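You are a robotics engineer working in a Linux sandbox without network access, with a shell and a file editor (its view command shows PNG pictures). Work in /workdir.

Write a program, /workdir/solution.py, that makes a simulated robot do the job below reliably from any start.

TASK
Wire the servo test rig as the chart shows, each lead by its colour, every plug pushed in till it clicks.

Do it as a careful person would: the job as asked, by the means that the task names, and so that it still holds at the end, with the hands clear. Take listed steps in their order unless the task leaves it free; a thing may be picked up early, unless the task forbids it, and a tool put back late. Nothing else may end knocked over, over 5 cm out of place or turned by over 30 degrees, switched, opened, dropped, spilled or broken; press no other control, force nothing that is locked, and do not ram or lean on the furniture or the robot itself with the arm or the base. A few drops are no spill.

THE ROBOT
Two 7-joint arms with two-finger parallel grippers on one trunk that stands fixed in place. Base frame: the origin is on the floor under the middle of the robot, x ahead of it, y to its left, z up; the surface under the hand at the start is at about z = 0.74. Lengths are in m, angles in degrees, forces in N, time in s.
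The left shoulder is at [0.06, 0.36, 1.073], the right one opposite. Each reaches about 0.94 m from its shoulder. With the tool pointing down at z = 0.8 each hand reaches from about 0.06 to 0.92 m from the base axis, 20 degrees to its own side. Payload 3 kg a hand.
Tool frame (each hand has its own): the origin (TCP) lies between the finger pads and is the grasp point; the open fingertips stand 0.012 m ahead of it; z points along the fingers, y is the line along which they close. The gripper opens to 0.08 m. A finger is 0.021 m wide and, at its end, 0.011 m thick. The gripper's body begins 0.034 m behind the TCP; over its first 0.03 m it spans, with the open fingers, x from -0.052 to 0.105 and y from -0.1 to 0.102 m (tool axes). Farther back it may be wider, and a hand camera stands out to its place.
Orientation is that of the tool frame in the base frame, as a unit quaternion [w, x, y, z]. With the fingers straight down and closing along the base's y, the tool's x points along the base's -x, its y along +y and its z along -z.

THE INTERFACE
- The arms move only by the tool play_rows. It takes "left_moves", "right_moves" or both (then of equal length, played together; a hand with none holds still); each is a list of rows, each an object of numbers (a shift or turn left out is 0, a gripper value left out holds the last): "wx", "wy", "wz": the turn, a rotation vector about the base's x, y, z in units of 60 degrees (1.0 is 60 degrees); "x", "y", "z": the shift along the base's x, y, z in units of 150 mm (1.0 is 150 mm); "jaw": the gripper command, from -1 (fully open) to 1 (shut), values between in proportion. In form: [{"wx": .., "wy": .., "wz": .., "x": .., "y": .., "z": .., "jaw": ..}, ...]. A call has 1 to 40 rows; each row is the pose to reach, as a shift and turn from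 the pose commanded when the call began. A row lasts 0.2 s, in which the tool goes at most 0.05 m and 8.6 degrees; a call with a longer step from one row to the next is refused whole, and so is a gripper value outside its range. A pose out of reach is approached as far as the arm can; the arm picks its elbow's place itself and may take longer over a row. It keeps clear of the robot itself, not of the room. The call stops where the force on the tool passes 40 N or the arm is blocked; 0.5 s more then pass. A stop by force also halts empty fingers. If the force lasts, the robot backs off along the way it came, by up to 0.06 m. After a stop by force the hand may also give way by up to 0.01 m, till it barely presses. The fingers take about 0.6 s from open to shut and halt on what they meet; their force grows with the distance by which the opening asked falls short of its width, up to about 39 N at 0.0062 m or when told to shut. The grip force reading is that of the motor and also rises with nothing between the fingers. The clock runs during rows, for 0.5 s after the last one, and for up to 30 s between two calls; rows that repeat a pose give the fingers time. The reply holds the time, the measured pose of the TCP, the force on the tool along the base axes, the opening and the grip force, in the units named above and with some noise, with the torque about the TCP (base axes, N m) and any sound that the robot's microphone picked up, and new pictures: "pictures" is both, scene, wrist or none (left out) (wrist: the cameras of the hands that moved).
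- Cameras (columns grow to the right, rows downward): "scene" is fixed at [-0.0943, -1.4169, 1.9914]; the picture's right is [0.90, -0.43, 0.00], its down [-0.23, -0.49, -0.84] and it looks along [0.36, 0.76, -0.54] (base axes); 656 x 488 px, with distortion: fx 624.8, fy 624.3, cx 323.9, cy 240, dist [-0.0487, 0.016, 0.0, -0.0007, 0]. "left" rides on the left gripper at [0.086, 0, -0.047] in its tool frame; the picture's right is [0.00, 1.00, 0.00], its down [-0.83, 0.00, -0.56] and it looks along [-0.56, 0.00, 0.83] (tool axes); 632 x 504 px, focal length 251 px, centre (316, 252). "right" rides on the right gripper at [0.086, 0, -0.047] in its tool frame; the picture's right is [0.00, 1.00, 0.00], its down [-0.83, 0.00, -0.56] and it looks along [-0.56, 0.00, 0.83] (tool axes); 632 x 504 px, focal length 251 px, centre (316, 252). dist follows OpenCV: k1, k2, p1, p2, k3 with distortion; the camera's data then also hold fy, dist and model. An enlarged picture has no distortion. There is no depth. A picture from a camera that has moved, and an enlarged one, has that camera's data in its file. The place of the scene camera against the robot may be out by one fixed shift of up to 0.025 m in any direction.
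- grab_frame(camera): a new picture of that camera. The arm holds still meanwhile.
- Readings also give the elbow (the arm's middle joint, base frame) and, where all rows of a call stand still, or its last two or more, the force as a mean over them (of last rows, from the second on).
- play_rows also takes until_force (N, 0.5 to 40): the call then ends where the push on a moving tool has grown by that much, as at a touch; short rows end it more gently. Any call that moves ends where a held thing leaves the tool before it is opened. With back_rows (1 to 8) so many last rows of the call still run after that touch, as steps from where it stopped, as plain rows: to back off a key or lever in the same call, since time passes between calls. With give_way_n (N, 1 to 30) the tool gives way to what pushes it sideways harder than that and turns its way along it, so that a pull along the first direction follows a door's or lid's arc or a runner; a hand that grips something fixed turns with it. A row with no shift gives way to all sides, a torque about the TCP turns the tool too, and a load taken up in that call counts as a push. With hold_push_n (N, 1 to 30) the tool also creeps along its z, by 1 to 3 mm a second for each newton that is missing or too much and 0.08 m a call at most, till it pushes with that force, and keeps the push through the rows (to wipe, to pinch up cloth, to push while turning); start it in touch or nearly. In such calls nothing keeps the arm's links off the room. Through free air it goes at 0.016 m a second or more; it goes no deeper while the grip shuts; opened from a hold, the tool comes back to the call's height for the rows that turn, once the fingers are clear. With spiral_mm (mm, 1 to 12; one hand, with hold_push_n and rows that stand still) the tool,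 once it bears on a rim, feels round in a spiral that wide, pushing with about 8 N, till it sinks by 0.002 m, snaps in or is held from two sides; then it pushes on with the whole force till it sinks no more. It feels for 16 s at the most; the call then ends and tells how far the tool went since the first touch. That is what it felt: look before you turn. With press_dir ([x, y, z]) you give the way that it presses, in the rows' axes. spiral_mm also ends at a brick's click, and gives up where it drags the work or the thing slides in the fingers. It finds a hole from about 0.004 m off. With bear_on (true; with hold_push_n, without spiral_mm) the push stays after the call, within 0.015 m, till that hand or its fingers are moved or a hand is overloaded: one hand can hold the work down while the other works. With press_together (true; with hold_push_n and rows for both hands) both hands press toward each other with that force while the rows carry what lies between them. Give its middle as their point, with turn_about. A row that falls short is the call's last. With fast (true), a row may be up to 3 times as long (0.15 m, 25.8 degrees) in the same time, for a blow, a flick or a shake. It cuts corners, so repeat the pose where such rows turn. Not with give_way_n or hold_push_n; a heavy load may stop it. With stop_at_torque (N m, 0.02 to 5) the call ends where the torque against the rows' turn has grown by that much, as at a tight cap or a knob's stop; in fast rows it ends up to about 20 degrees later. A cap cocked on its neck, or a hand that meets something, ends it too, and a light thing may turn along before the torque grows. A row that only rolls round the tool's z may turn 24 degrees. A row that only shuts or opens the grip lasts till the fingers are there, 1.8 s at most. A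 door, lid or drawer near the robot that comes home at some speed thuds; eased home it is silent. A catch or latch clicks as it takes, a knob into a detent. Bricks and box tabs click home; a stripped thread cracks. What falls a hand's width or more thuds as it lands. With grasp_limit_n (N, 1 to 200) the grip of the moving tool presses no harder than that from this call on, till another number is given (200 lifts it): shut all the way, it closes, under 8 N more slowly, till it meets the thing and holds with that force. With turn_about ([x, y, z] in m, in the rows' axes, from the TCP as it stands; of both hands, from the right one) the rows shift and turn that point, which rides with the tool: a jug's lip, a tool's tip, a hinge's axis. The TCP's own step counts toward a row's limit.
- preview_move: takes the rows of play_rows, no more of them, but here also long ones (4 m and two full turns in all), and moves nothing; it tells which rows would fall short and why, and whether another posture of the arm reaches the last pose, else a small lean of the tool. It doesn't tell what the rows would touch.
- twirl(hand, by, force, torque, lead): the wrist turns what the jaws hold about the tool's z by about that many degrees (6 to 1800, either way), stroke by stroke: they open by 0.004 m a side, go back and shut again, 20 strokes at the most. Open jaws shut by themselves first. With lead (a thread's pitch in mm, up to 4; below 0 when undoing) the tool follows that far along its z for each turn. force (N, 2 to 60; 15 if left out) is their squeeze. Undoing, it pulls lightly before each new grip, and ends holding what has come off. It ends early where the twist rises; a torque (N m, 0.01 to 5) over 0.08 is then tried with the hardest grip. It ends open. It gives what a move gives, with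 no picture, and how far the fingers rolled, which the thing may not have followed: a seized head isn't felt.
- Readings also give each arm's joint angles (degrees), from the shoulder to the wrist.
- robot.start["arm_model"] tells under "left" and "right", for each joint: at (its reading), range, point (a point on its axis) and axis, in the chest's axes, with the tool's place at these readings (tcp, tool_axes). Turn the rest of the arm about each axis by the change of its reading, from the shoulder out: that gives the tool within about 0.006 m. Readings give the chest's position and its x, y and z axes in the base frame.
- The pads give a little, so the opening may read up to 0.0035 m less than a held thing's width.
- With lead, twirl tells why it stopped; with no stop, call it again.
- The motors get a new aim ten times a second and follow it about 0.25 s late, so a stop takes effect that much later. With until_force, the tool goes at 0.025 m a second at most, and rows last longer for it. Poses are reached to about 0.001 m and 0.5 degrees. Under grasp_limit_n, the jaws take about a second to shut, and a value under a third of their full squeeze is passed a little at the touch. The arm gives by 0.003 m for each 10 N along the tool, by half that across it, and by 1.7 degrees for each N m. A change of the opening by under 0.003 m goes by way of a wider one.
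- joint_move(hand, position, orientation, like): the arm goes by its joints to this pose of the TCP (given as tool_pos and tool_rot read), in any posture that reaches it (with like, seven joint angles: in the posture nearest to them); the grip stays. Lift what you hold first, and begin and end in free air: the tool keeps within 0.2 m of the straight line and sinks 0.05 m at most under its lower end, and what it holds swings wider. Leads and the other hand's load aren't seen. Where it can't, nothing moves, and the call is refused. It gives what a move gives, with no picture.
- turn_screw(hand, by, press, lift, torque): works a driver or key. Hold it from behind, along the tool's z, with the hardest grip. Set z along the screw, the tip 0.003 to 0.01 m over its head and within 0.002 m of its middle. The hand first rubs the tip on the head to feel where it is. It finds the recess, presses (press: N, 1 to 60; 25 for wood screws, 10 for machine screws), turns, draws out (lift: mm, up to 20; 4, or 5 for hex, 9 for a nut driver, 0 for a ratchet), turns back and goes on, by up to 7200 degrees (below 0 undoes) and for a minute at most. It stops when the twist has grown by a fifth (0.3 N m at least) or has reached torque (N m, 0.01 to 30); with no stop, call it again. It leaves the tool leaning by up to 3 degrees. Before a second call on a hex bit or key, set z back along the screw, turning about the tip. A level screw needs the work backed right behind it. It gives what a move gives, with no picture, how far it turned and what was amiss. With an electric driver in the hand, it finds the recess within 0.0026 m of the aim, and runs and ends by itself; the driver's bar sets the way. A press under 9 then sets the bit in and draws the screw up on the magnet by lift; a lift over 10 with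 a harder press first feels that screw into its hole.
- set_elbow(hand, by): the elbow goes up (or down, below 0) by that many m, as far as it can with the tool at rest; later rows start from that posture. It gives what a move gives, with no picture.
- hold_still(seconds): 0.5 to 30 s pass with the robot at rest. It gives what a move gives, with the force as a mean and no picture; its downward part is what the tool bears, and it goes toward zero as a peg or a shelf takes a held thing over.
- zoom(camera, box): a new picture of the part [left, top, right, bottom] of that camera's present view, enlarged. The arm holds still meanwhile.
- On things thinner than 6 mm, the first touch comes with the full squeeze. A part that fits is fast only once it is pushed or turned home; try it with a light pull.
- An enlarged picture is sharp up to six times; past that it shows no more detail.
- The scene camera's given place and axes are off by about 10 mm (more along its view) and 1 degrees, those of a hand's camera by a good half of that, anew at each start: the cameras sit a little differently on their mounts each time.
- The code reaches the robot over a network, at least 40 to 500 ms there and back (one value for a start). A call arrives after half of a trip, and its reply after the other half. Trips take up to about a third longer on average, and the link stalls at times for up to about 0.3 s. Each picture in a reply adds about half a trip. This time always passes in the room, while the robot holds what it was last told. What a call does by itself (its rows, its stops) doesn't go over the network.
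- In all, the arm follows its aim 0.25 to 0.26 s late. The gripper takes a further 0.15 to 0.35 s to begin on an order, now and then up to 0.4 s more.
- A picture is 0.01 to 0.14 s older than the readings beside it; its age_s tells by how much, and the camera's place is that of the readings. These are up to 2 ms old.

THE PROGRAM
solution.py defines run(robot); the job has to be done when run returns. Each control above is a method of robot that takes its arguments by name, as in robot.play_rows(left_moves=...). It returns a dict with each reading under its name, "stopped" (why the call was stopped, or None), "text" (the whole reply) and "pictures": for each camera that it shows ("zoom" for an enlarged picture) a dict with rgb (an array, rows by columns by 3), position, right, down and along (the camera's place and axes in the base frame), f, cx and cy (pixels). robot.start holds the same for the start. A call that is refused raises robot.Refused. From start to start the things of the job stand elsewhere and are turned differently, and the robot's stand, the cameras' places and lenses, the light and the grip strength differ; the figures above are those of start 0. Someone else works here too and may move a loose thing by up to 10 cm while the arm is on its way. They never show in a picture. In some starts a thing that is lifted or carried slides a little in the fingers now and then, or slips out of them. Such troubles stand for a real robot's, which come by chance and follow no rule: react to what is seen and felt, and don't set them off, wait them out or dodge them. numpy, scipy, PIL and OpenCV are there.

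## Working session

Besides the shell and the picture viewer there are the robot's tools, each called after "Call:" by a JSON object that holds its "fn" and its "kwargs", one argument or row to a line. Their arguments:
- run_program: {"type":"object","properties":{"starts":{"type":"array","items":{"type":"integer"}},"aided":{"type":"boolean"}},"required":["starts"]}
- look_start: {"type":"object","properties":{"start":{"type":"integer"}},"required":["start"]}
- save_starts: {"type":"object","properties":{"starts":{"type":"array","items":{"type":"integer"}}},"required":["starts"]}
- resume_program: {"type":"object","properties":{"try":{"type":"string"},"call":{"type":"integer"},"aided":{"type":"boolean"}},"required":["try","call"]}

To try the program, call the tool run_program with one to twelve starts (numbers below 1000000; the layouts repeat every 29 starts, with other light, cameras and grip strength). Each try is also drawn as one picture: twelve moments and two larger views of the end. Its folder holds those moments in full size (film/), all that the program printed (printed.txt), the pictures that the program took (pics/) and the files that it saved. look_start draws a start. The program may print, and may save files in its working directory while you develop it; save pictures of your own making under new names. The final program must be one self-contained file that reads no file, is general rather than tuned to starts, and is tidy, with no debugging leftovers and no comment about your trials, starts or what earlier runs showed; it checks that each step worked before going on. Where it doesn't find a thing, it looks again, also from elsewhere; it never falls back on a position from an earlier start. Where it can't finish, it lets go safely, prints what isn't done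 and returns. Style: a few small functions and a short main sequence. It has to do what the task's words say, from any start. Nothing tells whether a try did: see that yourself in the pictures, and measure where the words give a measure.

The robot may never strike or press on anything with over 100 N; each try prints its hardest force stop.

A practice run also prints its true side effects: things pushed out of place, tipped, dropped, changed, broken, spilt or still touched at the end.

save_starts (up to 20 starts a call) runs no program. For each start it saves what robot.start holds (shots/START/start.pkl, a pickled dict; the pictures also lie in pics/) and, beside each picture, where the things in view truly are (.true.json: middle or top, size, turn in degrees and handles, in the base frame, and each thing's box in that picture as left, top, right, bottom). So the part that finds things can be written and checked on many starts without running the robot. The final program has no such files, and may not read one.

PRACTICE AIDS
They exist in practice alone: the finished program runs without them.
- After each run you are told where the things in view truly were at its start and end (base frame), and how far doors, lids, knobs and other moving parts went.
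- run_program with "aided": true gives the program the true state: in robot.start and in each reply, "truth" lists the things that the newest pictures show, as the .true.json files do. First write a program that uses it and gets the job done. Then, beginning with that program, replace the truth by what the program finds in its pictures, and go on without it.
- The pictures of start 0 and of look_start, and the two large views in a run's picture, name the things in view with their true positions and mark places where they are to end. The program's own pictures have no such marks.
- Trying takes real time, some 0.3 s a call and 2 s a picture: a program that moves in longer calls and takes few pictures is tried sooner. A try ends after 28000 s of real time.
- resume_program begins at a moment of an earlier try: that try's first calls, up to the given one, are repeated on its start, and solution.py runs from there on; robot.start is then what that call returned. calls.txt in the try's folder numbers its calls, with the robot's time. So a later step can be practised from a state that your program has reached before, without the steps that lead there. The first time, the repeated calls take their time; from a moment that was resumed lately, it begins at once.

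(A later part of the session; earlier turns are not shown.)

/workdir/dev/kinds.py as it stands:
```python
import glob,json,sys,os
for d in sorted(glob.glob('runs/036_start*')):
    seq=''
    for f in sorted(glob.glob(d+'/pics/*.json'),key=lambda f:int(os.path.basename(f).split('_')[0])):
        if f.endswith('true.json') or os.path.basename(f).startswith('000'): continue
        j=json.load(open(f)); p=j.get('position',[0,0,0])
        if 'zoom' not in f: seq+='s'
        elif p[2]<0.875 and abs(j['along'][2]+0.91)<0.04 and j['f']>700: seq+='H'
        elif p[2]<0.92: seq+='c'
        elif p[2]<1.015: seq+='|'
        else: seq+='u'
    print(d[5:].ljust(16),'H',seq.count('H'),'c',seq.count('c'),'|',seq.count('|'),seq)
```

View /workdir/pics/m3.png

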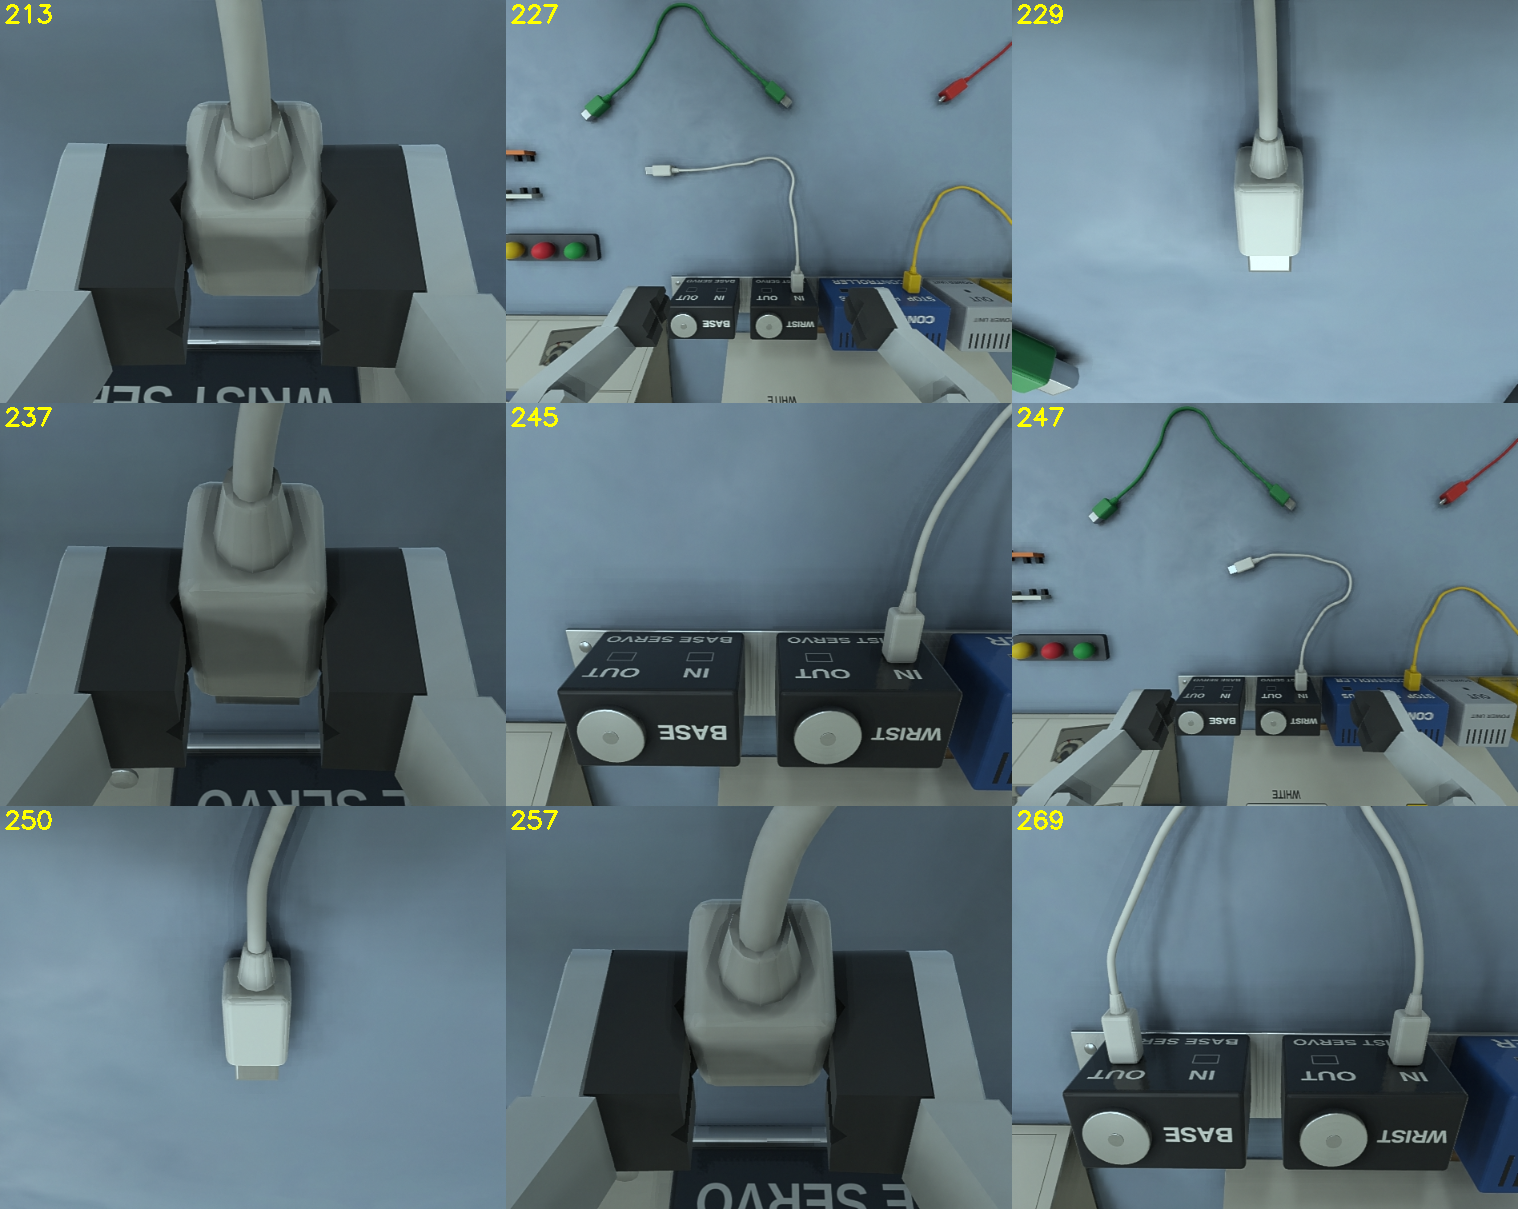

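Call:
{"fn": "run_program", "kwargs": {
  "starts": [5812,5813,5816,5817,5803,5804,5805,5806,5811,5818,5819,5820],
  "aided": false
}}

```text
start 5812: the program ran to its end; ended at 646 s after 319 calls; force stops 0; side effects: none; picture: runs/037_start5812/film.png
truly, at the start (base frame, m): yellow stop lead middle [0.588, 0.145, 0.743]; yellow stop plug middle [0.692, 0.141, 0.747], turned -104.0 degrees; yellow stop plug middle [0.677, 0.092, 0.747], turned -107.0 degrees; red power lead middle [0.519, 0.175, 0.744]; red power plug middle [0.624, 0.174, 0.747], turned -104.0 degrees; red power plug middle [0.606, 0.125, 0.748], turned -104.0 degrees; green bus lead middle [0.579, -0.091, 0.745]; green bus plug middle [0.68, -0.135, 0.747], turned -124.0 degrees; green bus plug middle [0.639, -0.169, 0.747], turned -125.0 degrees; white bus lead middle [0.584, -0.037, 0.744]; white bus plug middle [0.655, 0.034, 0.747], turned -62.0 degrees; white bus plug middle [0.688, -0.008, 0.747], turned -62.0 degrees; green trial ball middle [0.715, -0.395, 0.758], turned 90.0 degrees; red trial ball middle [0.715, -0.445, 0.758], turned 90.0 degrees; white jaw middle [0.628, -0.487, 0.748], turned 120.0 degrees; orange jaw middle [0.567, -0.486, 0.748], turned 120.0 degrees
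truly, at the end (base frame, m): yellow stop lead middle [0.663, 0.198, 0.762]; yellow stop plug middle [0.753, 0.285, 0.782], turned -89.0 degrees; yellow stop plug middle [0.753, 0.113, 0.782], turned -90.0 degrees; red power lead middle [0.657, 0.13, 0.763]; red power plug middle [0.751, 0.195, 0.782], turned -90.0 degrees; red power plug middle [0.751, 0.065, 0.782], turned -90.0 degrees; green bus lead middle [0.664, -0.072, 0.763]; green bus plug middle [0.753, 0.017, 0.782], turned -90.0 degrees; green bus plug middle [0.753, -0.163, 0.782], turned -90.0 degrees; white bus lead middle [0.66, -0.129, 0.762]; white bus plug middle [0.752, -0.053, 0.782], turned -90.0 degrees; white bus plug middle [0.753, -0.206, 0.782], turned -90.0 degrees; orange jaw middle [0.567, -0.486, 0.748], turned 120.0 degrees; white jaw middle [0.628, -0.487, 0.748], turned 120.0 degrees; green trial ball middle [0.715, -0.395, 0.758], turned 90.0 degrees; red trial ball middle [0.715, -0.445, 0.758], turned 90.0 degrees

start 5813: the program ran to its end; ended at 585 s after 329 calls; force stops 0; side effects: none; picture: runs/037_start5813/film.png
truly, at the start (base frame, m): yellow stop lead middle [0.595, 0.069, 0.744]; yellow stop plug middle [0.698, 0.055, 0.747], turned -114.0 degrees; yellow stop plug middle [0.68, 0.006, 0.747], turned -112.0 degrees; red power lead middle [0.535, 0.118, 0.744]; red power plug middle [0.616, 0.182, 0.747], turned -67.0 degrees; red power plug middle [0.636, 0.133, 0.748], turned -64.0 degrees; green bus lead middle [0.483, -0.139, 0.743]; green bus plug middle [0.587, -0.128, 0.747], turned -99.0 degrees; green bus plug middle [0.579, -0.18, 0.747], turned -99.0 degrees; white bus lead middle [0.612, -0.11, 0.743]; white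 bus plug middle [0.699, -0.091, 0.747], turned -71.0 degrees; white bus plug middle [0.717, -0.14, 0.747], turned -71.0 degrees
truly, at the end (base frame, m): yellow stop lead middle [0.664, 0.148, 0.762]; yellow stop plug middle [0.753, 0.235, 0.782], turned -90.0 degrees; yellow stop plug middle [0.753, 0.063, 0.782], turned -90.0 degrees; red power lead middle [0.658, 0.078, 0.762]; red power plug middle [0.751, 0.145, 0.782], turned -90.0 degrees; red power plug middle [0.751, 0.015, 0.782], turned -90.0 degrees; green bus lead middle [0.664, -0.122, 0.765]; green bus plug middle [0.753, -0.033, 0.782], turned -90.0 degrees; green bus plug middle [0.753, -0.213, 0.782], turned -90.0 degrees; white bus lead middle [0.665, -0.165, 0.764]; white bus plug middle [0.752, -0.103, 0.782], turned -90.0 degrees; white bus plug middle [0.753, -0.257, 0.782], turned -90.0 degrees; orange jaw middle [0.567, -0.536, 0.748], turned 120.0 degrees; green trial ball middle [0.715, -0.445, 0.758], turned 90.0 degrees; white jaw middle [0.628, -0.537, 0.748], turned 120.0 degrees; red trial ball middle [0.715, -0.495, 0.758], turned 90.0 degrees

start 5816: the program ran to its end; ended at 604 s after 307 calls; force stops 0; side effects: none; picture: runs/037_start5816/film.png
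truly, at the start (base frame, m): yellow stop lead middle [0.557, 0.117, 0.746]; yellow stop plug middle [0.66, 0.101, 0.747], turned -115.0 degrees; yellow stop plug middle [0.64, 0.054, 0.747], turned -111.0 degrees; red power lead middle [0.532, 0.172, 0.743]; red power plug middle [0.598, 0.251, 0.747], turned -54.0 degrees; red power plug middle [0.629, 0.209, 0.747], turned -54.0 degrees; green bus lead middle [0.523, -0.064, 0.743]; green bus plug middle [0.627, -0.077, 0.747], turned -111.0 degrees; green bus plug middle [0.609, -0.125, 0.747], turned -111.0 degrees; white bus lead middle [0.611, 0.011, 0.743]; white bus plug middle [0.715, 0.024, 0.747], turned -97.0 degrees; white bus plug middle [0.709, -0.028, 0.747], turned -97.0 degrees; green trial ball middle [0.715, -0.395, 0.758], turned 90.0 degrees; orange jaw middle [0.566, -0.486, 0.748], turned 120.0 degrees; red trial ball middle [0.715, -0.445, 0.758], turned 90.0 degrees
truly, at the end (base frame, m): yellow stop lead middle [0.664, 0.198, 0.762]; yellow stop plug middle [0.753, 0.285, 0.782], turned -90.0 degrees; yellow stop plug middle [0.753, 0.113, 0.782], turned -90.0 degrees; red power lead middle [0.657, 0.129, 0.762]; red power plug middle [0.751, 0.195, 0.782], turned -90.0 degrees; red power plug middle [0.751, 0.065, 0.781], turned -90.0 degrees; green bus lead middle [0.663, -0.072, 0.766]; green bus plug middle [0.752, 0.017, 0.782], turned -90.0 degrees; green bus plug middle [0.753, -0.163, 0.782], turned -90.0 degrees; white bus lead middle [0.66, -0.129, 0.763]; white bus plug middle [0.752, -0.053, 0.782], turned -90.0 degrees; white bus plug middle [0.752, -0.207, 0.782], turned -90.0 degrees; orange jaw middle [0.566, -0.486, 0.748], turned 120.0 degrees; white jaw middle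 [0.628, -0.487, 0.748], turned 120.0 degrees; green trial ball middle [0.715, -0.395, 0.758], turned 90.0 degrees; red trial ball middle [0.715, -0.445, 0.758], turned 90.0 degrees

start 5817: the program ran to its end; ended at 592 s after 323 calls; force stops 0; side effects: none; picture: runs/037_start5817/film.png
truly, at the start (base frame, m): yellow stop lead middle [0.564, 0.032, 0.743]; yellow stop plug middle [0.659, 0.077, 0.747], turned -79.0 degrees; yellow stop plug middle [0.668, 0.026, 0.747], turned -79.0 degrees; red power lead middle [0.526, 0.21, 0.743]; red power plug middle [0.629, 0.21, 0.747], turned -105.0 degrees; red power plug middle [0.615, 0.16, 0.747], turned -105.0 degrees; green bus lead middle [0.588, -0.139, 0.743]; green bus plug middle [0.686, -0.17, 0.747], turned -120.0 degrees; green bus plug middle [0.662, -0.214, 0.747], turned -122.0 degrees; white bus lead middle [0.614, -0.077, 0.745]; white bus plug middle [0.712, -0.046, 0.747], turned -86.0 degrees; white bus plug middle [0.719, -0.097, 0.747], turned -90.0 degrees; green trial ball middle [0.715, -0.445, 0.758], turned 90.0 degrees; orange jaw middle [0.566, -0.536, 0.748], turned 120.0 degrees; red trial ball middle [0.715, -0.495, 0.758], turned 90.0 degrees; white jaw middle [0.628, -0.537, 0.748], turned 120.0 degrees
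truly, at the end (base frame, m): yellow stop lead middle [0.663, 0.148, 0.762]; yellow stop plug middle [0.753, 0.235, 0.782], turned -90.0 degrees; yellow stop plug middle [0.753, 0.063, 0.782], turned -90.0 degrees; red power lead middle [0.657, 0.08, 0.762]; red power plug middle [0.75, 0.145, 0.781], turned -91.0 degrees; red power plug middle [0.751, 0.015, 0.782], turned -90.0 degrees; green bus lead middle [0.663, -0.122, 0.766]; green bus plug middle [0.752, -0.033, 0.782], turned -90.0 degrees; green bus plug middle [0.753, -0.213, 0.782], turned -90.0 degrees; white bus lead middle [0.66, -0.179, 0.763]; white bus plug middle [0.752, -0.103, 0.782], turned -90.0 degrees; white bus plug middle [0.752, -0.257, 0.782], turned -90.0 degrees; orange jaw middle [0.566, -0.536, 0.748], turned 120.0 degrees; green trial ball middle [0.715, -0.445, 0.758], turned 90.0 degrees; white jaw middle [0.628, -0.537, 0.748], turned 120.0 degrees; red trial ball middle [0.715, -0.495, 0.758], turned 90.0 degrees

start 5803: the program ran to its end; ended at 511 s after 300 calls; force stops 0; side effects: none; picture: runs/037_start5803/film.png
truly, at the start (base frame, m): yellow stop lead middle [0.591, 0.05, 0.743]; yellow stop plug middle [0.677, 0.109, 0.747], turned -70.0 degrees; yellow stop plug middle [0.695, 0.06, 0.747], turned -70.0 degrees; red power lead middle [0.554, 0.293, 0.743]; red power plug middle [0.655, 0.272, 0.747], turned -116.0 degrees; red power plug middle [0.632, 0.226, 0.747], turned -116.0 degrees; green bus lead middle [0.594, -0.213, 0.743]; green bus plug middle [0.672, -0.143, 0.747], turned -62.0 degrees; green bus plug middle [0.696, -0.189, 0.747], turned -62.0 degrees; white bus lead middle [0.56, -0.043, 0.743]; white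 bus plug middle [0.66, -0.014, 0.747], turned -88.0 degrees; white bus plug middle [0.662, -0.066, 0.747], turned -88.0 degrees; green trial ball middle [0.715, -0.395, 0.758], turned 90.0 degrees; red trial ball middle [0.715, -0.445, 0.758], turned 90.0 degrees
truly, at the end (base frame, m): yellow stop lead middle [0.664, 0.198, 0.762]; yellow stop plug middle [0.753, 0.285, 0.782], turned -90.0 degrees; yellow stop plug middle [0.753, 0.113, 0.782], turned -90.0 degrees; red power lead middle [0.657, 0.13, 0.763]; red power plug middle [0.751, 0.195, 0.782], turned -89.0 degrees; red power plug middle [0.751, 0.065, 0.782], turned -90.0 degrees; green bus lead middle [0.663, -0.073, 0.765]; green bus plug middle [0.752, 0.017, 0.782], turned -90.0 degrees; green bus plug middle [0.752, -0.163, 0.782], turned -90.0 degrees; white bus lead middle [0.66, -0.129, 0.763]; white bus plug middle [0.752, -0.053, 0.782], turned -90.0 degrees; white bus plug middle [0.752, -0.207, 0.782], turned -90.0 degrees; orange jaw middle [0.566, -0.486, 0.748], turned 120.0 degrees; white jaw middle [0.628, -0.487, 0.748], turned 120.0 degrees; green trial ball middle [0.715, -0.395, 0.758], turned 90.0 degrees; red trial ball middle [0.715, -0.445, 0.758], turned 90.0 degrees

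start 5804: the program ran to its end; ended at 634 s after 318 calls; force stops 0; side effects: none; picture: runs/037_start5804/film.png
truly, at the start (base frame, m): yellow stop lead middle [0.605, 0.154, 0.743]; yellow stop plug middle [0.709, 0.149, 0.747], turned -107.0 degrees; yellow stop plug middle [0.694, 0.099, 0.747], turned -107.0 degrees; red power lead middle [0.564, 0.228, 0.743]; red power plug middle [0.665, 0.249, 0.747], turned -93.0 degrees; red power plug middle [0.663, 0.197, 0.747], turned -93.0 degrees; green bus lead middle [0.53, -0.153, 0.743]; green bus plug middle [0.619, -0.098, 0.747], turned -73.0 degrees; green bus plug middle [0.634, -0.148, 0.747], turned -73.0 degrees; white bus lead middle [0.556, -0.002, 0.743]; white bus plug middle [0.661, 0.006, 0.747], turned -100.0 degrees; white bus plug middle [0.652, -0.045, 0.747], turned -100.0 degrees; green trial ball middle [0.715, -0.395, 0.758], turned 90.0 degrees; red trial ball middle [0.715, -0.445, 0.758], turned 90.0 degrees; orange jaw middle [0.567, -0.486, 0.748], turned 120.0 degrees; white jaw middle [0.628, -0.487, 0.748], turned 120.0 degrees
truly, at the end (base frame, m): yellow stop lead middle [0.664, 0.198, 0.762]; yellow stop plug middle [0.753, 0.285, 0.782], turned -90.0 degrees; yellow stop plug middle [0.753, 0.113, 0.782], turned -90.0 degrees; red power lead middle [0.657, 0.129, 0.762]; red power plug middle [0.75, 0.195, 0.781], turned -90.0 degrees; red power plug middle [0.751, 0.065, 0.782], turned -90.0 degrees; green bus lead middle [0.663, -0.072, 0.765]; green bus plug middle [0.753, 0.017, 0.782], turned -90.0 degrees; green bus plug middle [0.753, -0.163, 0.782], turned -90.0 degrees; white bus lead middle [0.66, -0.128, 0.764]; white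 bus plug middle [0.753, -0.053, 0.782], turned -90.0 degrees; white bus plug middle [0.753, -0.206, 0.782], turned -90.0 degrees; orange jaw middle [0.567, -0.486, 0.748], turned 120.0 degrees; white jaw middle [0.628, -0.487, 0.748], turned 120.0 degrees; green trial ball middle [0.715, -0.395, 0.758], turned 90.0 degrees; red trial ball middle [0.715, -0.445, 0.758], turned 90.0 degrees

start 5805: the program ran to its end; ended at 583 s after 297 calls; force stops 0; side effects: none; picture: runs/037_start5805/film.png
truly, at the start (base frame, m): yellow stop lead middle [0.562, 0.123, 0.743]; yellow stop plug middle [0.666, 0.115, 0.747], turned -109.0 degrees; yellow stop plug middle [0.65, 0.066, 0.747], turned -109.0 degrees; red power lead middle [0.621, 0.3, 0.743]; red power plug middle [0.717, 0.263, 0.747], turned -126.0 degrees; red power plug middle [0.686, 0.221, 0.747], turned -126.0 degrees; green bus lead middle [0.486, -0.056, 0.743]; green bus plug middle [0.586, -0.027, 0.747], turned -88.0 degrees; green bus plug middle [0.588, -0.079, 0.747], turned -88.0 degrees; white bus lead middle [0.597, -0.036, 0.743]; white bus plug middle [0.698, -0.04, 0.747], turned -102.0 degrees; white bus plug middle [0.688, -0.091, 0.747], turned -102.0 degrees; green trial ball middle [0.715, -0.395, 0.758], turned 90.0 degrees; red trial ball middle [0.715, -0.445, 0.758], turned 90.0 degrees
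truly, at the end (base frame, m): yellow stop lead middle [0.664, 0.198, 0.762]; yellow stop plug middle [0.753, 0.285, 0.782], turned -90.0 degrees; yellow stop plug middle [0.753, 0.113, 0.782], turned -90.0 degrees; red power lead middle [0.657, 0.13, 0.762]; red power plug middle [0.751, 0.195, 0.782], turned -90.0 degrees; red power plug middle [0.751, 0.065, 0.781], turned -90.0 degrees; green bus lead middle [0.663, -0.072, 0.766]; green bus plug middle [0.752, 0.017, 0.782], turned -90.0 degrees; green bus plug middle [0.753, -0.163, 0.782], turned -90.0 degrees; white bus lead middle [0.661, -0.125, 0.762]; white bus plug middle [0.752, -0.053, 0.782], turned -90.0 degrees; white bus plug middle [0.752, -0.207, 0.781], turned -90.0 degrees; orange jaw middle [0.567, -0.486, 0.748], turned 120.0 degrees; white jaw middle [0.628, -0.487, 0.748], turned 120.0 degrees; green trial ball middle [0.715, -0.395, 0.758], turned 90.0 degrees; red trial ball middle [0.715, -0.445, 0.758], turned 90.0 degrees

start 5806: the program ran to its end; ended at 581 s after 303 calls; force stops 0; side effects: none; picture: runs/037_start5806/film.png
truly, at the start (base frame, m): yellow stop lead middle [0.572, 0.176, 0.743]; yellow stop plug middle [0.669, 0.215, 0.747], turned -82.0 degrees; yellow stop plug middle [0.676, 0.164, 0.747], turned -82.0 degrees; red power lead middle [0.615, 0.334, 0.743]; red power plug middle [0.707, 0.379, 0.747], turned -79.0 degrees; red power plug middle [0.718, 0.328, 0.747], turned -79.0 degrees; green bus lead middle [0.598, -0.06, 0.743]; green bus plug middle [0.7, -0.082, 0.747], turned -116.0 degrees; green bus plug middle [0.677, -0.128, 0.747], turned -116.0 degrees; white bus lead middle [0.601, 0.037, 0.743]; white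 bus plug middle [0.705, 0.029, 0.747], turned -109.0 degrees; white bus plug middle [0.689, -0.02, 0.747], turned -109.0 degrees; green trial ball middle [0.715, -0.345, 0.758], turned 90.0 degrees
truly, at the end (base frame, m): yellow stop lead middle [0.663, 0.248, 0.762]; yellow stop plug middle [0.753, 0.335, 0.782], turned -90.0 degrees; yellow stop plug middle [0.753, 0.163, 0.782], turned -90.0 degrees; red power lead middle [0.657, 0.18, 0.763]; red power plug middle [0.751, 0.245, 0.782], turned -90.0 degrees; red power plug middle [0.751, 0.115, 0.782], turned -90.0 degrees; green bus lead middle [0.663, -0.022, 0.766]; green bus plug middle [0.752, 0.067, 0.782], turned -90.0 degrees; green bus plug middle [0.753, -0.112, 0.782], turned -90.0 degrees; white bus lead middle [0.66, -0.079, 0.763]; white bus plug middle [0.752, -0.003, 0.782], turned -90.0 degrees; white bus plug middle [0.752, -0.156, 0.782], turned -90.0 degrees; orange jaw middle [0.567, -0.436, 0.748], turned 120.0 degrees; white jaw middle [0.628, -0.437, 0.748], turned 120.0 degrees; green trial ball middle [0.715, -0.345, 0.758], turned 90.0 degrees; red trial ball middle [0.715, -0.395, 0.758], turned 90.0 degrees

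start 5811: the program ran to its end; ended at 546 s after 310 calls; force stops 0; side effects: none; picture: runs/037_start5811/film.png
truly, at the start (base frame, m): yellow stop lead middle [0.563, 0.066, 0.743]; yellow stop plug middle [0.664, 0.095, 0.747], turned -88.0 degrees; yellow stop plug middle [0.665, 0.043, 0.747], turned -88.0 degrees; red power lead middle [0.542, 0.281, 0.743]; red power plug middle [0.641, 0.251, 0.747], turned -122.0 degrees; red power plug middle [0.613, 0.206, 0.747], turned -122.0 degrees; green bus lead middle [0.587, -0.219, 0.743]; green bus plug middle [0.679, -0.17, 0.747], turned -76.0 degrees; green bus plug middle [0.691, -0.22, 0.747], turned -76.0 degrees; white bus lead middle [0.583, -0.079, 0.743]; white bus plug middle [0.68, -0.042, 0.747], turned -83.0 degrees; white bus plug middle [0.686, -0.093, 0.747], turned -83.0 degrees; green trial ball middle [0.715, -0.395, 0.758], turned 90.0 degrees; red trial ball middle [0.715, -0.445, 0.758], turned 90.0 degrees; white jaw middle [0.628, -0.487, 0.748], turned 120.0 degrees; orange jaw middle [0.567, -0.486, 0.748], turned 120.0 degrees
truly, at the end (base frame, m): yellow stop lead middle [0.664, 0.198, 0.762]; yellow stop plug middle [0.753, 0.285, 0.782], turned -90.0 degrees; yellow stop plug middle [0.753, 0.113, 0.782], turned -90.0 degrees; red power lead middle [0.657, 0.129, 0.763]; red power plug middle [0.751, 0.195, 0.782], turned -90.0 degrees; red power plug middle [0.751, 0.065, 0.782], turned -90.0 degrees; green bus lead middle [0.663, -0.073, 0.765]; green bus plug middle [0.753, 0.017, 0.782], turned -90.0 degrees; green bus plug middle [0.753, -0.163, 0.782], turned -90.0 degrees; white bus lead middle [0.66, -0.129, 0.763]; white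 bus plug middle [0.752, -0.053, 0.782], turned -90.0 degrees; white bus plug middle [0.753, -0.207, 0.782], turned -90.0 degrees; orange jaw middle [0.567, -0.486, 0.748], turned 120.0 degrees; white jaw middle [0.628, -0.487, 0.748], turned 120.0 degrees; green trial ball middle [0.715, -0.395, 0.758], turned 90.0 degrees; red trial ball middle [0.715, -0.445, 0.758], turned 90.0 degrees

start 5818: the program ran to its end; ended at 575 s after 306 calls; force stops 0; side effects: none; picture: runs/037_start5818/film.png
truly, at the start (base frame, m): yellow stop lead middle [0.599, 0.095, 0.743]; yellow stop plug middle [0.681, 0.16, 0.747], turned -66.0 degrees; yellow stop plug middle [0.702, 0.112, 0.747], turned -66.0 degrees; red power lead middle [0.579, 0.314, 0.743]; red power plug middle [0.681, 0.297, 0.747], turned -114.0 degrees; red power plug middle [0.66, 0.25, 0.747], turned -114.0 degrees; green bus lead middle [0.569, -0.163, 0.743]; green bus plug middle [0.661, -0.113, 0.747], turned -76.0 degrees; green bus plug middle [0.674, -0.163, 0.747], turned -76.0 degrees; white bus lead middle [0.588, 0.007, 0.743]; white bus plug middle [0.692, 0.0, 0.747], turned -108.0 degrees; white bus plug middle [0.676, -0.049, 0.747], turned -108.0 degrees; green trial ball middle [0.715, -0.395, 0.758], turned 90.0 degrees
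truly, at the end (base frame, m): yellow stop lead middle [0.664, 0.198, 0.762]; yellow stop plug middle [0.753, 0.285, 0.782], turned -90.0 degrees; yellow stop plug middle [0.753, 0.113, 0.782], turned -90.0 degrees; red power lead middle [0.657, 0.13, 0.762]; red power plug middle [0.751, 0.195, 0.781], turned -90.0 degrees; red power plug middle [0.751, 0.065, 0.782], turned -90.0 degrees; green bus lead middle [0.663, -0.073, 0.766]; green bus plug middle [0.752, 0.017, 0.782], turned -90.0 degrees; green bus plug middle [0.752, -0.163, 0.782], turned -90.0 degrees; white bus lead middle [0.66, -0.129, 0.763]; white bus plug middle [0.752, -0.053, 0.782], turned -90.0 degrees; white bus plug middle [0.752, -0.207, 0.782], turned -90.0 degrees; orange jaw middle [0.566, -0.486, 0.748], turned 120.0 degrees; white jaw middle [0.628, -0.487, 0.748], turned 120.0 degrees; green trial ball middle [0.715, -0.395, 0.758], turned 90.0 degrees; red trial ball middle [0.715, -0.445, 0.758], turned 90.0 degrees

start 5819: the program ran to its end; ended at 536 s after 297 calls; force stops 0; side effects: none; picture: runs/037_start5819/film.png
truly, at the start (base frame, m): yellow stop lead middle [0.568, 0.24, 0.743]; yellow stop plug middle [0.673, 0.232, 0.747], turned -108.0 degrees; yellow stop plug middle [0.656, 0.183, 0.747], turned -108.0 degrees; red power lead middle [0.567, 0.369, 0.743]; red power plug middle [0.669, 0.363, 0.747], turned -108.0 degrees; red power plug middle [0.653, 0.313, 0.747], turned -108.0 degrees; green bus lead middle [0.581, -0.101, 0.743]; green bus plug middle [0.668, -0.043, 0.747], turned -71.0 degrees; green bus plug middle [0.686, -0.092, 0.747], turned -71.0 degrees; white bus lead middle [0.574, 0.081, 0.743]; white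 bus plug middle [0.677, 0.1, 0.747], turned -94.0 degrees; white bus plug middle [0.673, 0.048, 0.747], turned -94.0 degrees; green trial ball middle [0.715, -0.295, 0.758], turned 90.0 degrees; red trial ball middle [0.715, -0.345, 0.758], turned 90.0 degrees; yellow trial ball middle [0.715, -0.395, 0.758], turned 90.0 degrees; white jaw middle [0.628, -0.387, 0.748], turned 120.0 degrees
truly, at the end (base frame, m): yellow stop lead middle [0.664, 0.297, 0.762]; yellow stop plug middle [0.753, 0.385, 0.782], turned -90.0 degrees; yellow stop plug middle [0.753, 0.213, 0.782], turned -90.0 degrees; red power lead middle [0.658, 0.23, 0.763]; red power plug middle [0.751, 0.295, 0.782], turned -90.0 degrees; red power plug middle [0.751, 0.165, 0.782], turned -90.0 degrees; green bus lead middle [0.663, 0.027, 0.766]; green bus plug middle [0.753, 0.117, 0.782], turned -90.0 degrees; green bus plug middle [0.753, -0.063, 0.782], turned -90.0 degrees; white bus lead middle [0.66, -0.03, 0.763]; white bus plug middle [0.752, 0.047, 0.782], turned -90.0 degrees; white bus plug middle [0.752, -0.107, 0.782], turned -90.0 degrees; orange jaw middle [0.566, -0.386, 0.748], turned 120.0 degrees; white jaw middle [0.628, -0.387, 0.748], turned 120.0 degrees; red trial ball middle [0.715, -0.345, 0.758], turned 90.0 degrees; yellow trial ball middle [0.715, -0.395, 0.758], turned 90.0 degrees

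start 5820: the program ran to its end; ended at 508 s after 301 calls; force stops 0; side effects: none; picture: runs/037_start5820/film.png
truly, at the start (base frame, m): yellow stop lead middle [0.578, 0.111, 0.743]; yellow stop plug middle [0.683, 0.128, 0.747], turned -91.0 degrees; yellow stop plug middle [0.676, 0.089, 0.747], turned -90.0 degrees; red power lead middle [0.618, 0.258, 0.743]; red power plug middle [0.714, 0.294, 0.747], turned -84.0 degrees; red power plug middle [0.72, 0.242, 0.747], turned -84.0 degrees; green bus lead middle [0.503, -0.087, 0.743]; green bus plug middle [0.607, -0.095, 0.747], turned -109.0 degrees; green bus plug middle [0.59, -0.144, 0.747], turned -109.0 degrees; white bus lead middle [0.604, 0.03, 0.743]; white bus plug middle [0.708, 0.007, 0.747], turned -114.0 degrees; white bus plug middle [0.681, -0.037, 0.747], turned -117.0 degrees; green trial ball middle [0.715, -0.395, 0.758], turned 90.0 degrees; red trial ball middle [0.715, -0.445, 0.758], turned 90.0 degrees; orange jaw middle [0.567, -0.486, 0.748], turned 120.0 degrees; white jaw middle [0.628, -0.487, 0.748], turned 120.0 degrees
truly, at the end (base frame, m): yellow stop lead middle [0.664, 0.198, 0.762]; yellow stop plug middle [0.753, 0.285, 0.782], turned -90.0 degrees; yellow stop plug middle [0.753, 0.113, 0.782], turned -90.0 degrees; red power lead middle [0.657, 0.129, 0.762]; red power plug middle [0.751, 0.195, 0.782], turned -90.0 degrees; red power plug middle [0.751, 0.065, 0.782], turned -90.0 degrees; green bus lead middle [0.663, -0.072, 0.765]; green bus plug middle [0.752, 0.017, 0.782], turned -90.0 degrees; green bus plug middle [0.753, -0.163, 0.782], turned -90.0 degrees; white bus lead middle [0.66, -0.129, 0.763]; white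 bus plug middle [0.752, -0.053, 0.782], turned -90.0 degrees; white bus plug middle [0.753, -0.207, 0.782], turned -90.0 degrees; orange jaw middle [0.567, -0.486, 0.748], turned 120.0 degrees; white jaw middle [0.628, -0.487, 0.748], turned 120.0 degrees; green trial ball middle [0.715, -0.395, 0.758], turned 90.0 degrees; red trial ball middle [0.715, -0.445, 0.758], turned 90.0 degrees
```

```bash
cd /workdir && sed -i "s#runs/036_start\*#runs/037_start*#" dev/kinds.py && python3 dev/kinds.py; wc -c runs/037*/printed.txt | tail -1
```

```text
037_start5803    H 8 c 14 | 12 sssssssssssssssuscscscscscscscH|scH|scH|scH|scH|scH|scH|scH|||||
037_start5804    H 9 c 15 | 13 sssssssssssssssuscscscscscscscH|scH|scH|scH|scH|scH|scH|scH|scH|||||
037_start5805    H 8 c 14 | 12 sssssssssssssssuscscscscscscscH|scH|scH|scH|scH|scH|scH|scH|||||
037_start5806    H 8 c 14 | 12 sssssssssssssssuscscscscscscscH|scH|scH|scH|scH|scH|scH|scH|||||
037_start5811    H 8 c 14 | 12 sssssssssssssssuscscscscscscscH|scH|scH|scH|scH|scH|scH|scH|||||
037_start5812    H 8 c 15 | 12 sssssssssssssssucsuscscscscscscscH|scH|scH|scH|scH|scH|scH|scH|||||
037_start5813    H 9 c 15 | 13 sssssssssssssssuscscscscscscscH|scH|scH|scH|scH|scH|scH|scH|scH|||||
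037_start5816    H 8 c 14 | 12 sssssssssssssssuscscscscscscscH|scH|scH|scH|scH|scH|scH|scH|||||
037_start5817    H 9 c 15 | 13 sssssssssssssssuscscscscscscscH|scH|scH|scH|scH|scH|scH|scH|scH|||||
037_start5818    H 8 c 14 | 12 sssssssssssssssuscscscscscscscH|scH|scH|scH|scH|scH|scH|scH|||||
037_start5819    H 8 c 14 | 12 sssssssssssssssuscscscscscscscH|scH|scH|scH|scH|scH|scH|scH|||||
037_start5820    H 8 c 14 | 12 sssssssssssssssuscscscscscscscH|scH|scH|scH|scH|scH|scH|scH|||||
0 total
```

Call:
{"fn": "run_program", "kwargs": {
  "starts": [5821,5822,5824,5826,5827,5828],
  "aided": false
}}

```text
start 5821: the program ran to its end; ended at 515 s after 310 calls; force stops 0; side effects: none; picture: runs/038_start5821/film.png
truly, at the start (base frame, m): yellow stop lead middle [0.578, 0.162, 0.743]; yellow stop plug middle [0.681, 0.149, 0.747], turned -112.0 degrees; yellow stop plug middle [0.662, 0.101, 0.747], turned -112.0 degrees; red power lead middle [0.573, 0.301, 0.743]; red power plug middle [0.675, 0.284, 0.747], turned -115.0 degrees; red power plug middle [0.653, 0.236, 0.747], turned -115.0 degrees; green bus lead middle [0.545, -0.062, 0.743]; green bus plug middle [0.649, -0.077, 0.747], turned -113.0 degrees; green bus plug middle [0.629, -0.125, 0.747], turned -112.0 degrees; white bus lead middle [0.62, 0.022, 0.743]; white bus plug middle [0.722, 0.046, 0.747], turned -91.0 degrees; white bus plug middle [0.721, -0.006, 0.747], turned -91.0 degrees; green trial ball middle [0.715, -0.345, 0.758], turned 90.0 degrees; orange jaw middle [0.566, -0.436, 0.748], turned 120.0 degrees
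truly, at the end (base frame, m): yellow stop lead middle [0.664, 0.247, 0.762]; yellow stop plug middle [0.753, 0.335, 0.782], turned -90.0 degrees; yellow stop plug middle [0.753, 0.163, 0.782], turned -90.0 degrees; red power lead middle [0.657, 0.181, 0.762]; red power plug middle [0.751, 0.245, 0.782], turned -90.0 degrees; red power plug middle [0.751, 0.115, 0.781], turned -90.0 degrees; green bus lead middle [0.663, -0.022, 0.765]; green bus plug middle [0.752, 0.067, 0.782], turned -90.0 degrees; green bus plug middle [0.753, -0.113, 0.782], turned -90.0 degrees; white bus lead middle [0.66, -0.079, 0.763]; white bus plug middle [0.752, -0.003, 0.782], turned -90.0 degrees; white bus plug middle [0.752, -0.157, 0.782], turned -90.0 degrees; orange jaw middle [0.566, -0.436, 0.748], turned 120.0 degrees; white jaw middle [0.628, -0.437, 0.748], turned 120.0 degrees; green trial ball middle [0.715, -0.345, 0.758], turned 90.0 degrees; red trial ball middle [0.715, -0.395, 0.758], turned 90.0 degrees

start 5822: the program ran to its end; ended at 508 s after 308 calls; force stops 0; side effects: none; picture: runs/038_start5822/film.png
truly, at the start (base frame, m): yellow stop lead middle [0.596, 0.187, 0.743]; yellow stop plug middle [0.703, 0.181, 0.747], turned -104.0 degrees; yellow stop plug middle [0.683, 0.135, 0.747], turned -109.0 degrees; red power lead middle [0.599, 0.273, 0.743]; red power plug middle [0.687, 0.326, 0.747], turned -74.0 degrees; red power plug middle [0.701, 0.276, 0.747], turned -75.0 degrees; green bus lead middle [0.611, -0.171, 0.743]; green bus plug middle [0.7, -0.117, 0.747], turned -73.0 degrees; green bus plug middle [0.716, -0.166, 0.747], turned -73.0 degrees; white bus lead middle [0.556, 0.076, 0.743]; white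 bus plug middle [0.656, 0.047, 0.747], turned -120.0 degrees; white bus plug middle [0.63, 0.002, 0.747], turned -120.0 degrees; green trial ball middle [0.715, -0.395, 0.758], turned 90.0 degrees
truly, at the end (base frame, m): yellow stop lead middle [0.663, 0.198, 0.762]; yellow stop plug middle [0.753, 0.285, 0.782], turned -89.0 degrees; yellow stop plug middle [0.753, 0.113, 0.782], turned -90.0 degrees; red power lead middle [0.657, 0.129, 0.763]; red power plug middle [0.751, 0.195, 0.782], turned -90.0 degrees; red power plug middle [0.751, 0.065, 0.782], turned -90.0 degrees; green bus lead middle [0.663, -0.073, 0.765]; green bus plug middle [0.753, 0.017, 0.782], turned -90.0 degrees; green bus plug middle [0.753, -0.163, 0.782], turned -90.0 degrees; white bus lead middle [0.66, -0.129, 0.763]; white bus plug middle [0.753, -0.053, 0.782], turned -90.0 degrees; white bus plug middle [0.753, -0.207, 0.782], turned -90.0 degrees; orange jaw middle [0.567, -0.486, 0.748], turned 120.0 degrees; white jaw middle [0.628, -0.487, 0.748], turned 120.0 degrees; green trial ball middle [0.715, -0.395, 0.758], turned 90.0 degrees; red trial ball middle [0.715, -0.445, 0.758], turned 90.0 degrees

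start 5824: the program ran to its end; ended at 557 s after 309 calls; force stops 0; side effects: none; picture: runs/038_start5824/film.png
truly, at the start (base frame, m): yellow stop lead middle [0.61, 0.1, 0.743]; yellow stop plug middle [0.711, 0.13, 0.747], turned -88.0 degrees; yellow stop plug middle [0.713, 0.078, 0.747], turned -88.0 degrees; red power lead middle [0.582, 0.225, 0.743]; red power plug middle [0.663, 0.289, 0.747], turned -67.0 degrees; red power plug middle [0.684, 0.241, 0.747], turned -67.0 degrees; green bus lead middle [0.526, -0.147, 0.743]; green bus plug middle [0.623, -0.108, 0.747], turned -82.0 degrees; green bus plug middle [0.63, -0.16, 0.747], turned -82.0 degrees; white bus lead middle [0.566, -0.037, 0.743]; white bus plug middle [0.647, 0.03, 0.747], turned -64.0 degrees; white bus plug middle [0.669, -0.017, 0.747], turned -64.0 degrees; green trial ball middle [0.715, -0.395, 0.758], turned 90.0 degrees; red trial ball middle [0.715, -0.445, 0.758], turned 90.0 degrees; orange jaw middle [0.567, -0.486, 0.748], turned 120.0 degrees; white jaw middle [0.628, -0.487, 0.748], turned 120.0 degrees
truly, at the end (base frame, m): yellow stop lead middle [0.663, 0.198, 0.762]; yellow stop plug middle [0.753, 0.285, 0.782], turned -90.0 degrees; yellow stop plug middle [0.753, 0.113, 0.782], turned -90.0 degrees; red power lead middle [0.657, 0.129, 0.763]; red power plug middle [0.751, 0.195, 0.782], turned -90.0 degrees; red power plug middle [0.751, 0.065, 0.782], turned -90.0 degrees; green bus lead middle [0.663, -0.072, 0.766]; green bus plug middle [0.753, 0.017, 0.782], turned -90.0 degrees; green bus plug middle [0.753, -0.163, 0.782], turned -90.0 degrees; white bus lead middle [0.66, -0.13, 0.763]; white bus plug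 middle [0.752, -0.053, 0.782], turned -89.0 degrees; white bus plug middle [0.753, -0.207, 0.782], turned -90.0 degrees; orange jaw middle [0.567, -0.486, 0.748], turned 120.0 degrees; white jaw middle [0.628, -0.487, 0.748], turned 120.0 degrees; green trial ball middle [0.715, -0.395, 0.758], turned 90.0 degrees; red trial ball middle [0.715, -0.445, 0.758], turned 90.0 degrees

start 5826: the program ran to its end; ended at 527 s after 303 calls; force stops 0; side effects: none; picture: runs/038_start5826/film.png
truly, at the start (base frame, m): yellow stop lead middle [0.604, 0.193, 0.743]; yellow stop plug middle [0.699, 0.238, 0.747], turned -79.0 degrees; yellow stop plug middle [0.709, 0.187, 0.747], turned -79.0 degrees; red power lead middle [0.588, 0.297, 0.743]; red power plug middle [0.668, 0.362, 0.747], turned -66.0 degrees; red power plug middle [0.69, 0.314, 0.747], turned -66.0 degrees; green bus lead middle [0.485, -0.077, 0.744]; green bus plug middle [0.576, -0.025, 0.748], turned -74.0 degrees; green bus plug middle [0.59, -0.075, 0.747], turned -74.0 degrees; white bus lead middle [0.564, -0.021, 0.743]; white bus plug middle [0.652, 0.036, 0.747], turned -72.0 degrees; white bus plug middle [0.669, -0.014, 0.747], turned -72.0 degrees; green trial ball middle [0.715, -0.345, 0.758], turned 90.0 degrees; orange jaw middle [0.567, -0.436, 0.748], turned 120.0 degrees; red trial ball middle [0.715, -0.395, 0.758], turned 90.0 degrees; white jaw middle [0.628, -0.437, 0.748], turned 120.0 degrees
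truly, at the end (base frame, m): yellow stop lead middle [0.664, 0.248, 0.762]; yellow stop plug middle [0.753, 0.335, 0.782], turned -90.0 degrees; yellow stop plug middle [0.753, 0.163, 0.782], turned -90.0 degrees; red power lead middle [0.657, 0.18, 0.763]; red power plug middle [0.751, 0.245, 0.782], turned -90.0 degrees; red power plug middle [0.751, 0.115, 0.782], turned -90.0 degrees; green bus lead middle [0.663, -0.022, 0.765]; green bus plug middle [0.752, 0.067, 0.782], turned -90.0 degrees; green bus plug middle [0.753, -0.113, 0.782], turned -90.0 degrees; white bus lead middle [0.661, -0.083, 0.762]; white bus plug middle [0.752, -0.003, 0.782], turned -90.0 degrees; white bus plug middle [0.753, -0.157, 0.782], turned -90.0 degrees; orange jaw middle [0.567, -0.436, 0.748], turned 120.0 degrees; white jaw middle [0.628, -0.437, 0.748], turned 120.0 degrees; green trial ball middle [0.715, -0.345, 0.758], turned 90.0 degrees; red trial ball middle [0.715, -0.395, 0.758], turned 90.0 degrees

start 5827: the program ran to its end; ended at 510 s after 311 calls; force stops 0; side effects: none; picture: runs/038_start5827/film.png
truly, at the start (base frame, m): yellow stop lead middle [0.577, 0.109, 0.743]; yellow stop plug middle [0.674, 0.149, 0.747], turned -82.0 degrees; yellow stop plug middle [0.681, 0.097, 0.747], turned -82.0 degrees; red power lead middle [0.597, 0.252, 0.743]; red power plug middle [0.699, 0.241, 0.747], turned -111.0 degrees; red power plug middle [0.681, 0.192, 0.747], turned -111.0 degrees; green bus lead middle [0.564, -0.161, 0.743]; green bus plug middle [0.662, -0.127, 0.747], turned -85.0 degrees; green bus plug middle [0.667, -0.178, 0.747], turned -85.0 degrees; white bus lead middle [0.572, -0.025, 0.743]; white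 bus plug middle [0.659, 0.033, 0.747], turned -70.0 degrees; white bus plug middle [0.676, -0.016, 0.747], turned -70.0 degrees; green trial ball middle [0.715, -0.395, 0.758], turned 90.0 degrees; red trial ball middle [0.715, -0.445, 0.758], turned 90.0 degrees; orange jaw middle [0.567, -0.486, 0.748], turned 120.0 degrees; white jaw middle [0.628, -0.487, 0.748], turned 120.0 degrees
truly, at the end (base frame, m): yellow stop lead middle [0.664, 0.198, 0.762]; yellow stop plug middle [0.753, 0.285, 0.782], turned -90.0 degrees; yellow stop plug middle [0.753, 0.113, 0.782], turned -90.0 degrees; red power lead middle [0.658, 0.13, 0.763]; red power plug middle [0.751, 0.195, 0.782], turned -90.0 degrees; red power plug middle [0.751, 0.065, 0.782], turned -90.0 degrees; green bus lead middle [0.663, -0.072, 0.766]; green bus plug middle [0.752, 0.017, 0.782], turned -90.0 degrees; green bus plug middle [0.753, -0.163, 0.782], turned -90.0 degrees; white bus lead middle [0.66, -0.129, 0.763]; white bus plug middle [0.752, -0.053, 0.782], turned -90.0 degrees; white bus plug middle [0.752, -0.207, 0.782], turned -90.0 degrees; orange jaw middle [0.567, -0.486, 0.748], turned 120.0 degrees; white jaw middle [0.628, -0.487, 0.748], turned 120.0 degrees; green trial ball middle [0.715, -0.395, 0.758], turned 90.0 degrees; red trial ball middle [0.715, -0.445, 0.758], turned 90.0 degrees

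start 5828: the program ran to its end; ended at 516 s after 312 calls; force stops 0; side effects: none; picture: runs/038_start5828/film.png
truly, at the start (base frame, m): yellow stop lead middle [0.546, 0.146, 0.743]; yellow stop plug middle [0.646, 0.176, 0.747], turned -88.0 degrees; yellow stop plug middle [0.648, 0.124, 0.747], turned -88.0 degrees; red power lead middle [0.576, 0.252, 0.743]; red power plug middle [0.675, 0.279, 0.747], turned -90.0 degrees; red power plug middle [0.676, 0.227, 0.747], turned -90.0 degrees; green bus lead middle [0.582, -0.075, 0.743]; green bus plug middle [0.685, -0.057, 0.747], turned -94.0 degrees; green bus plug middle [0.681, -0.108, 0.747], turned -94.0 degrees; white bus lead middle [0.573, 0.045, 0.743]; white bus plug middle [0.677, 0.035, 0.747], turned -110.0 degrees; white bus plug middle [0.66, -0.014, 0.747], turned -110.0 degrees; green trial ball middle [0.715, -0.345, 0.758], turned 90.0 degrees; red trial ball middle [0.715, -0.395, 0.758], turned 90.0 degrees
truly, at the end (base frame, m): yellow stop lead middle [0.663, 0.247, 0.762]; yellow stop plug middle [0.753, 0.335, 0.782], turned -89.0 degrees; yellow stop plug middle [0.753, 0.163, 0.782], turned -90.0 degrees; red power lead middle [0.657, 0.179, 0.762]; red power plug middle [0.751, 0.245, 0.782], turned -90.0 degrees; red power plug middle [0.751, 0.115, 0.782], turned -90.0 degrees; green bus lead middle [0.663, -0.022, 0.766]; green bus plug middle [0.752, 0.067, 0.782], turned -90.0 degrees; green bus plug middle [0.753, -0.113, 0.782], turned -90.0 degrees; white bus lead middle [0.66, -0.08, 0.763]; white bus plug middle [0.752, -0.003, 0.782], turned -90.0 degrees; white bus plug middle [0.752, -0.157, 0.782], turned -90.0 degrees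; orange jaw middle [0.566, -0.436, 0.748], turned 120.0 degrees; white jaw middle [0.628, -0.437, 0.748], turned 120.0 degrees; green trial ball middle [0.715, -0.345, 0.758], turned 90.0 degrees; red trial ball middle [0.715, -0.395, 0.758], turned 90.0 degrees
```

```bash
cd /workdir && sed -i "s#runs/037_start\*#runs/038_start*#" dev/kinds.py && python3 dev/kinds.py; wc -c runs/038*/printed.txt | tail -1
cat > dev/retry.py <<'E'
import glob,json,os,cv2,numpy as np,sys
for d in sys.argv[1:]:
    fs=sorted([f for f in glob.glob(f'runs/{d}/pics/*.png') if not os.path.basename(f).startswith('000')],key=lambda f:int(os.path.basename(f).split('_')[0]))
    ims=[]
    tail=fs[-(9*4+4):-4]
    for f in tail:
        im=cv2.resize(cv2.imread(f),(237,189)); cv2.putText(im,os.path.basename(f)[:3],(4,16),0,0.55,(0,255,255),2); ims.append(im)
    while len(ims)%8: ims.append(np.zeros_like(ims[0]))
    cv2.imwrite(f'pics/r_{d}.png',np.vstack([np.hstack(ims[i:i+8]) for i in range(0,len(ims),8)]))
E
python3 dev/retry.py 037_start5804 037_start5813 037_start5817
```

```text
038_start5821    H 8 c 14 | 12 sssssssssssssssuscscscscscscscH|scH|scH|scH|scH|scH|scH|scH|||||
038_start5822    H 8 c 14 | 12 sssssssssssssssuscscscscscscscH|scH|scH|scH|scH|scH|scH|scH|||||
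038_start5824    H 8 c 14 | 12 sssssssssssssssuscscscscscscscH|scH|scH|scH|scH|scH|scH|scH|||||
038_start5826    H 8 c 14 | 12 sssssssssssssssuscscscscscscscH|scH|scH|scH|scH|scH|scH|scH|||||
038_start5827    H 8 c 14 | 12 sssssssssssssssuscscscscscscscH|scH|scH|scH|scH|scH|scH|scH|||||
038_start5828    H 8 c 14 | 12 sssssssssssssssuscscscscscscscH|scH|scH|scH|scH|scH|scH|scH|||||
0 total
```

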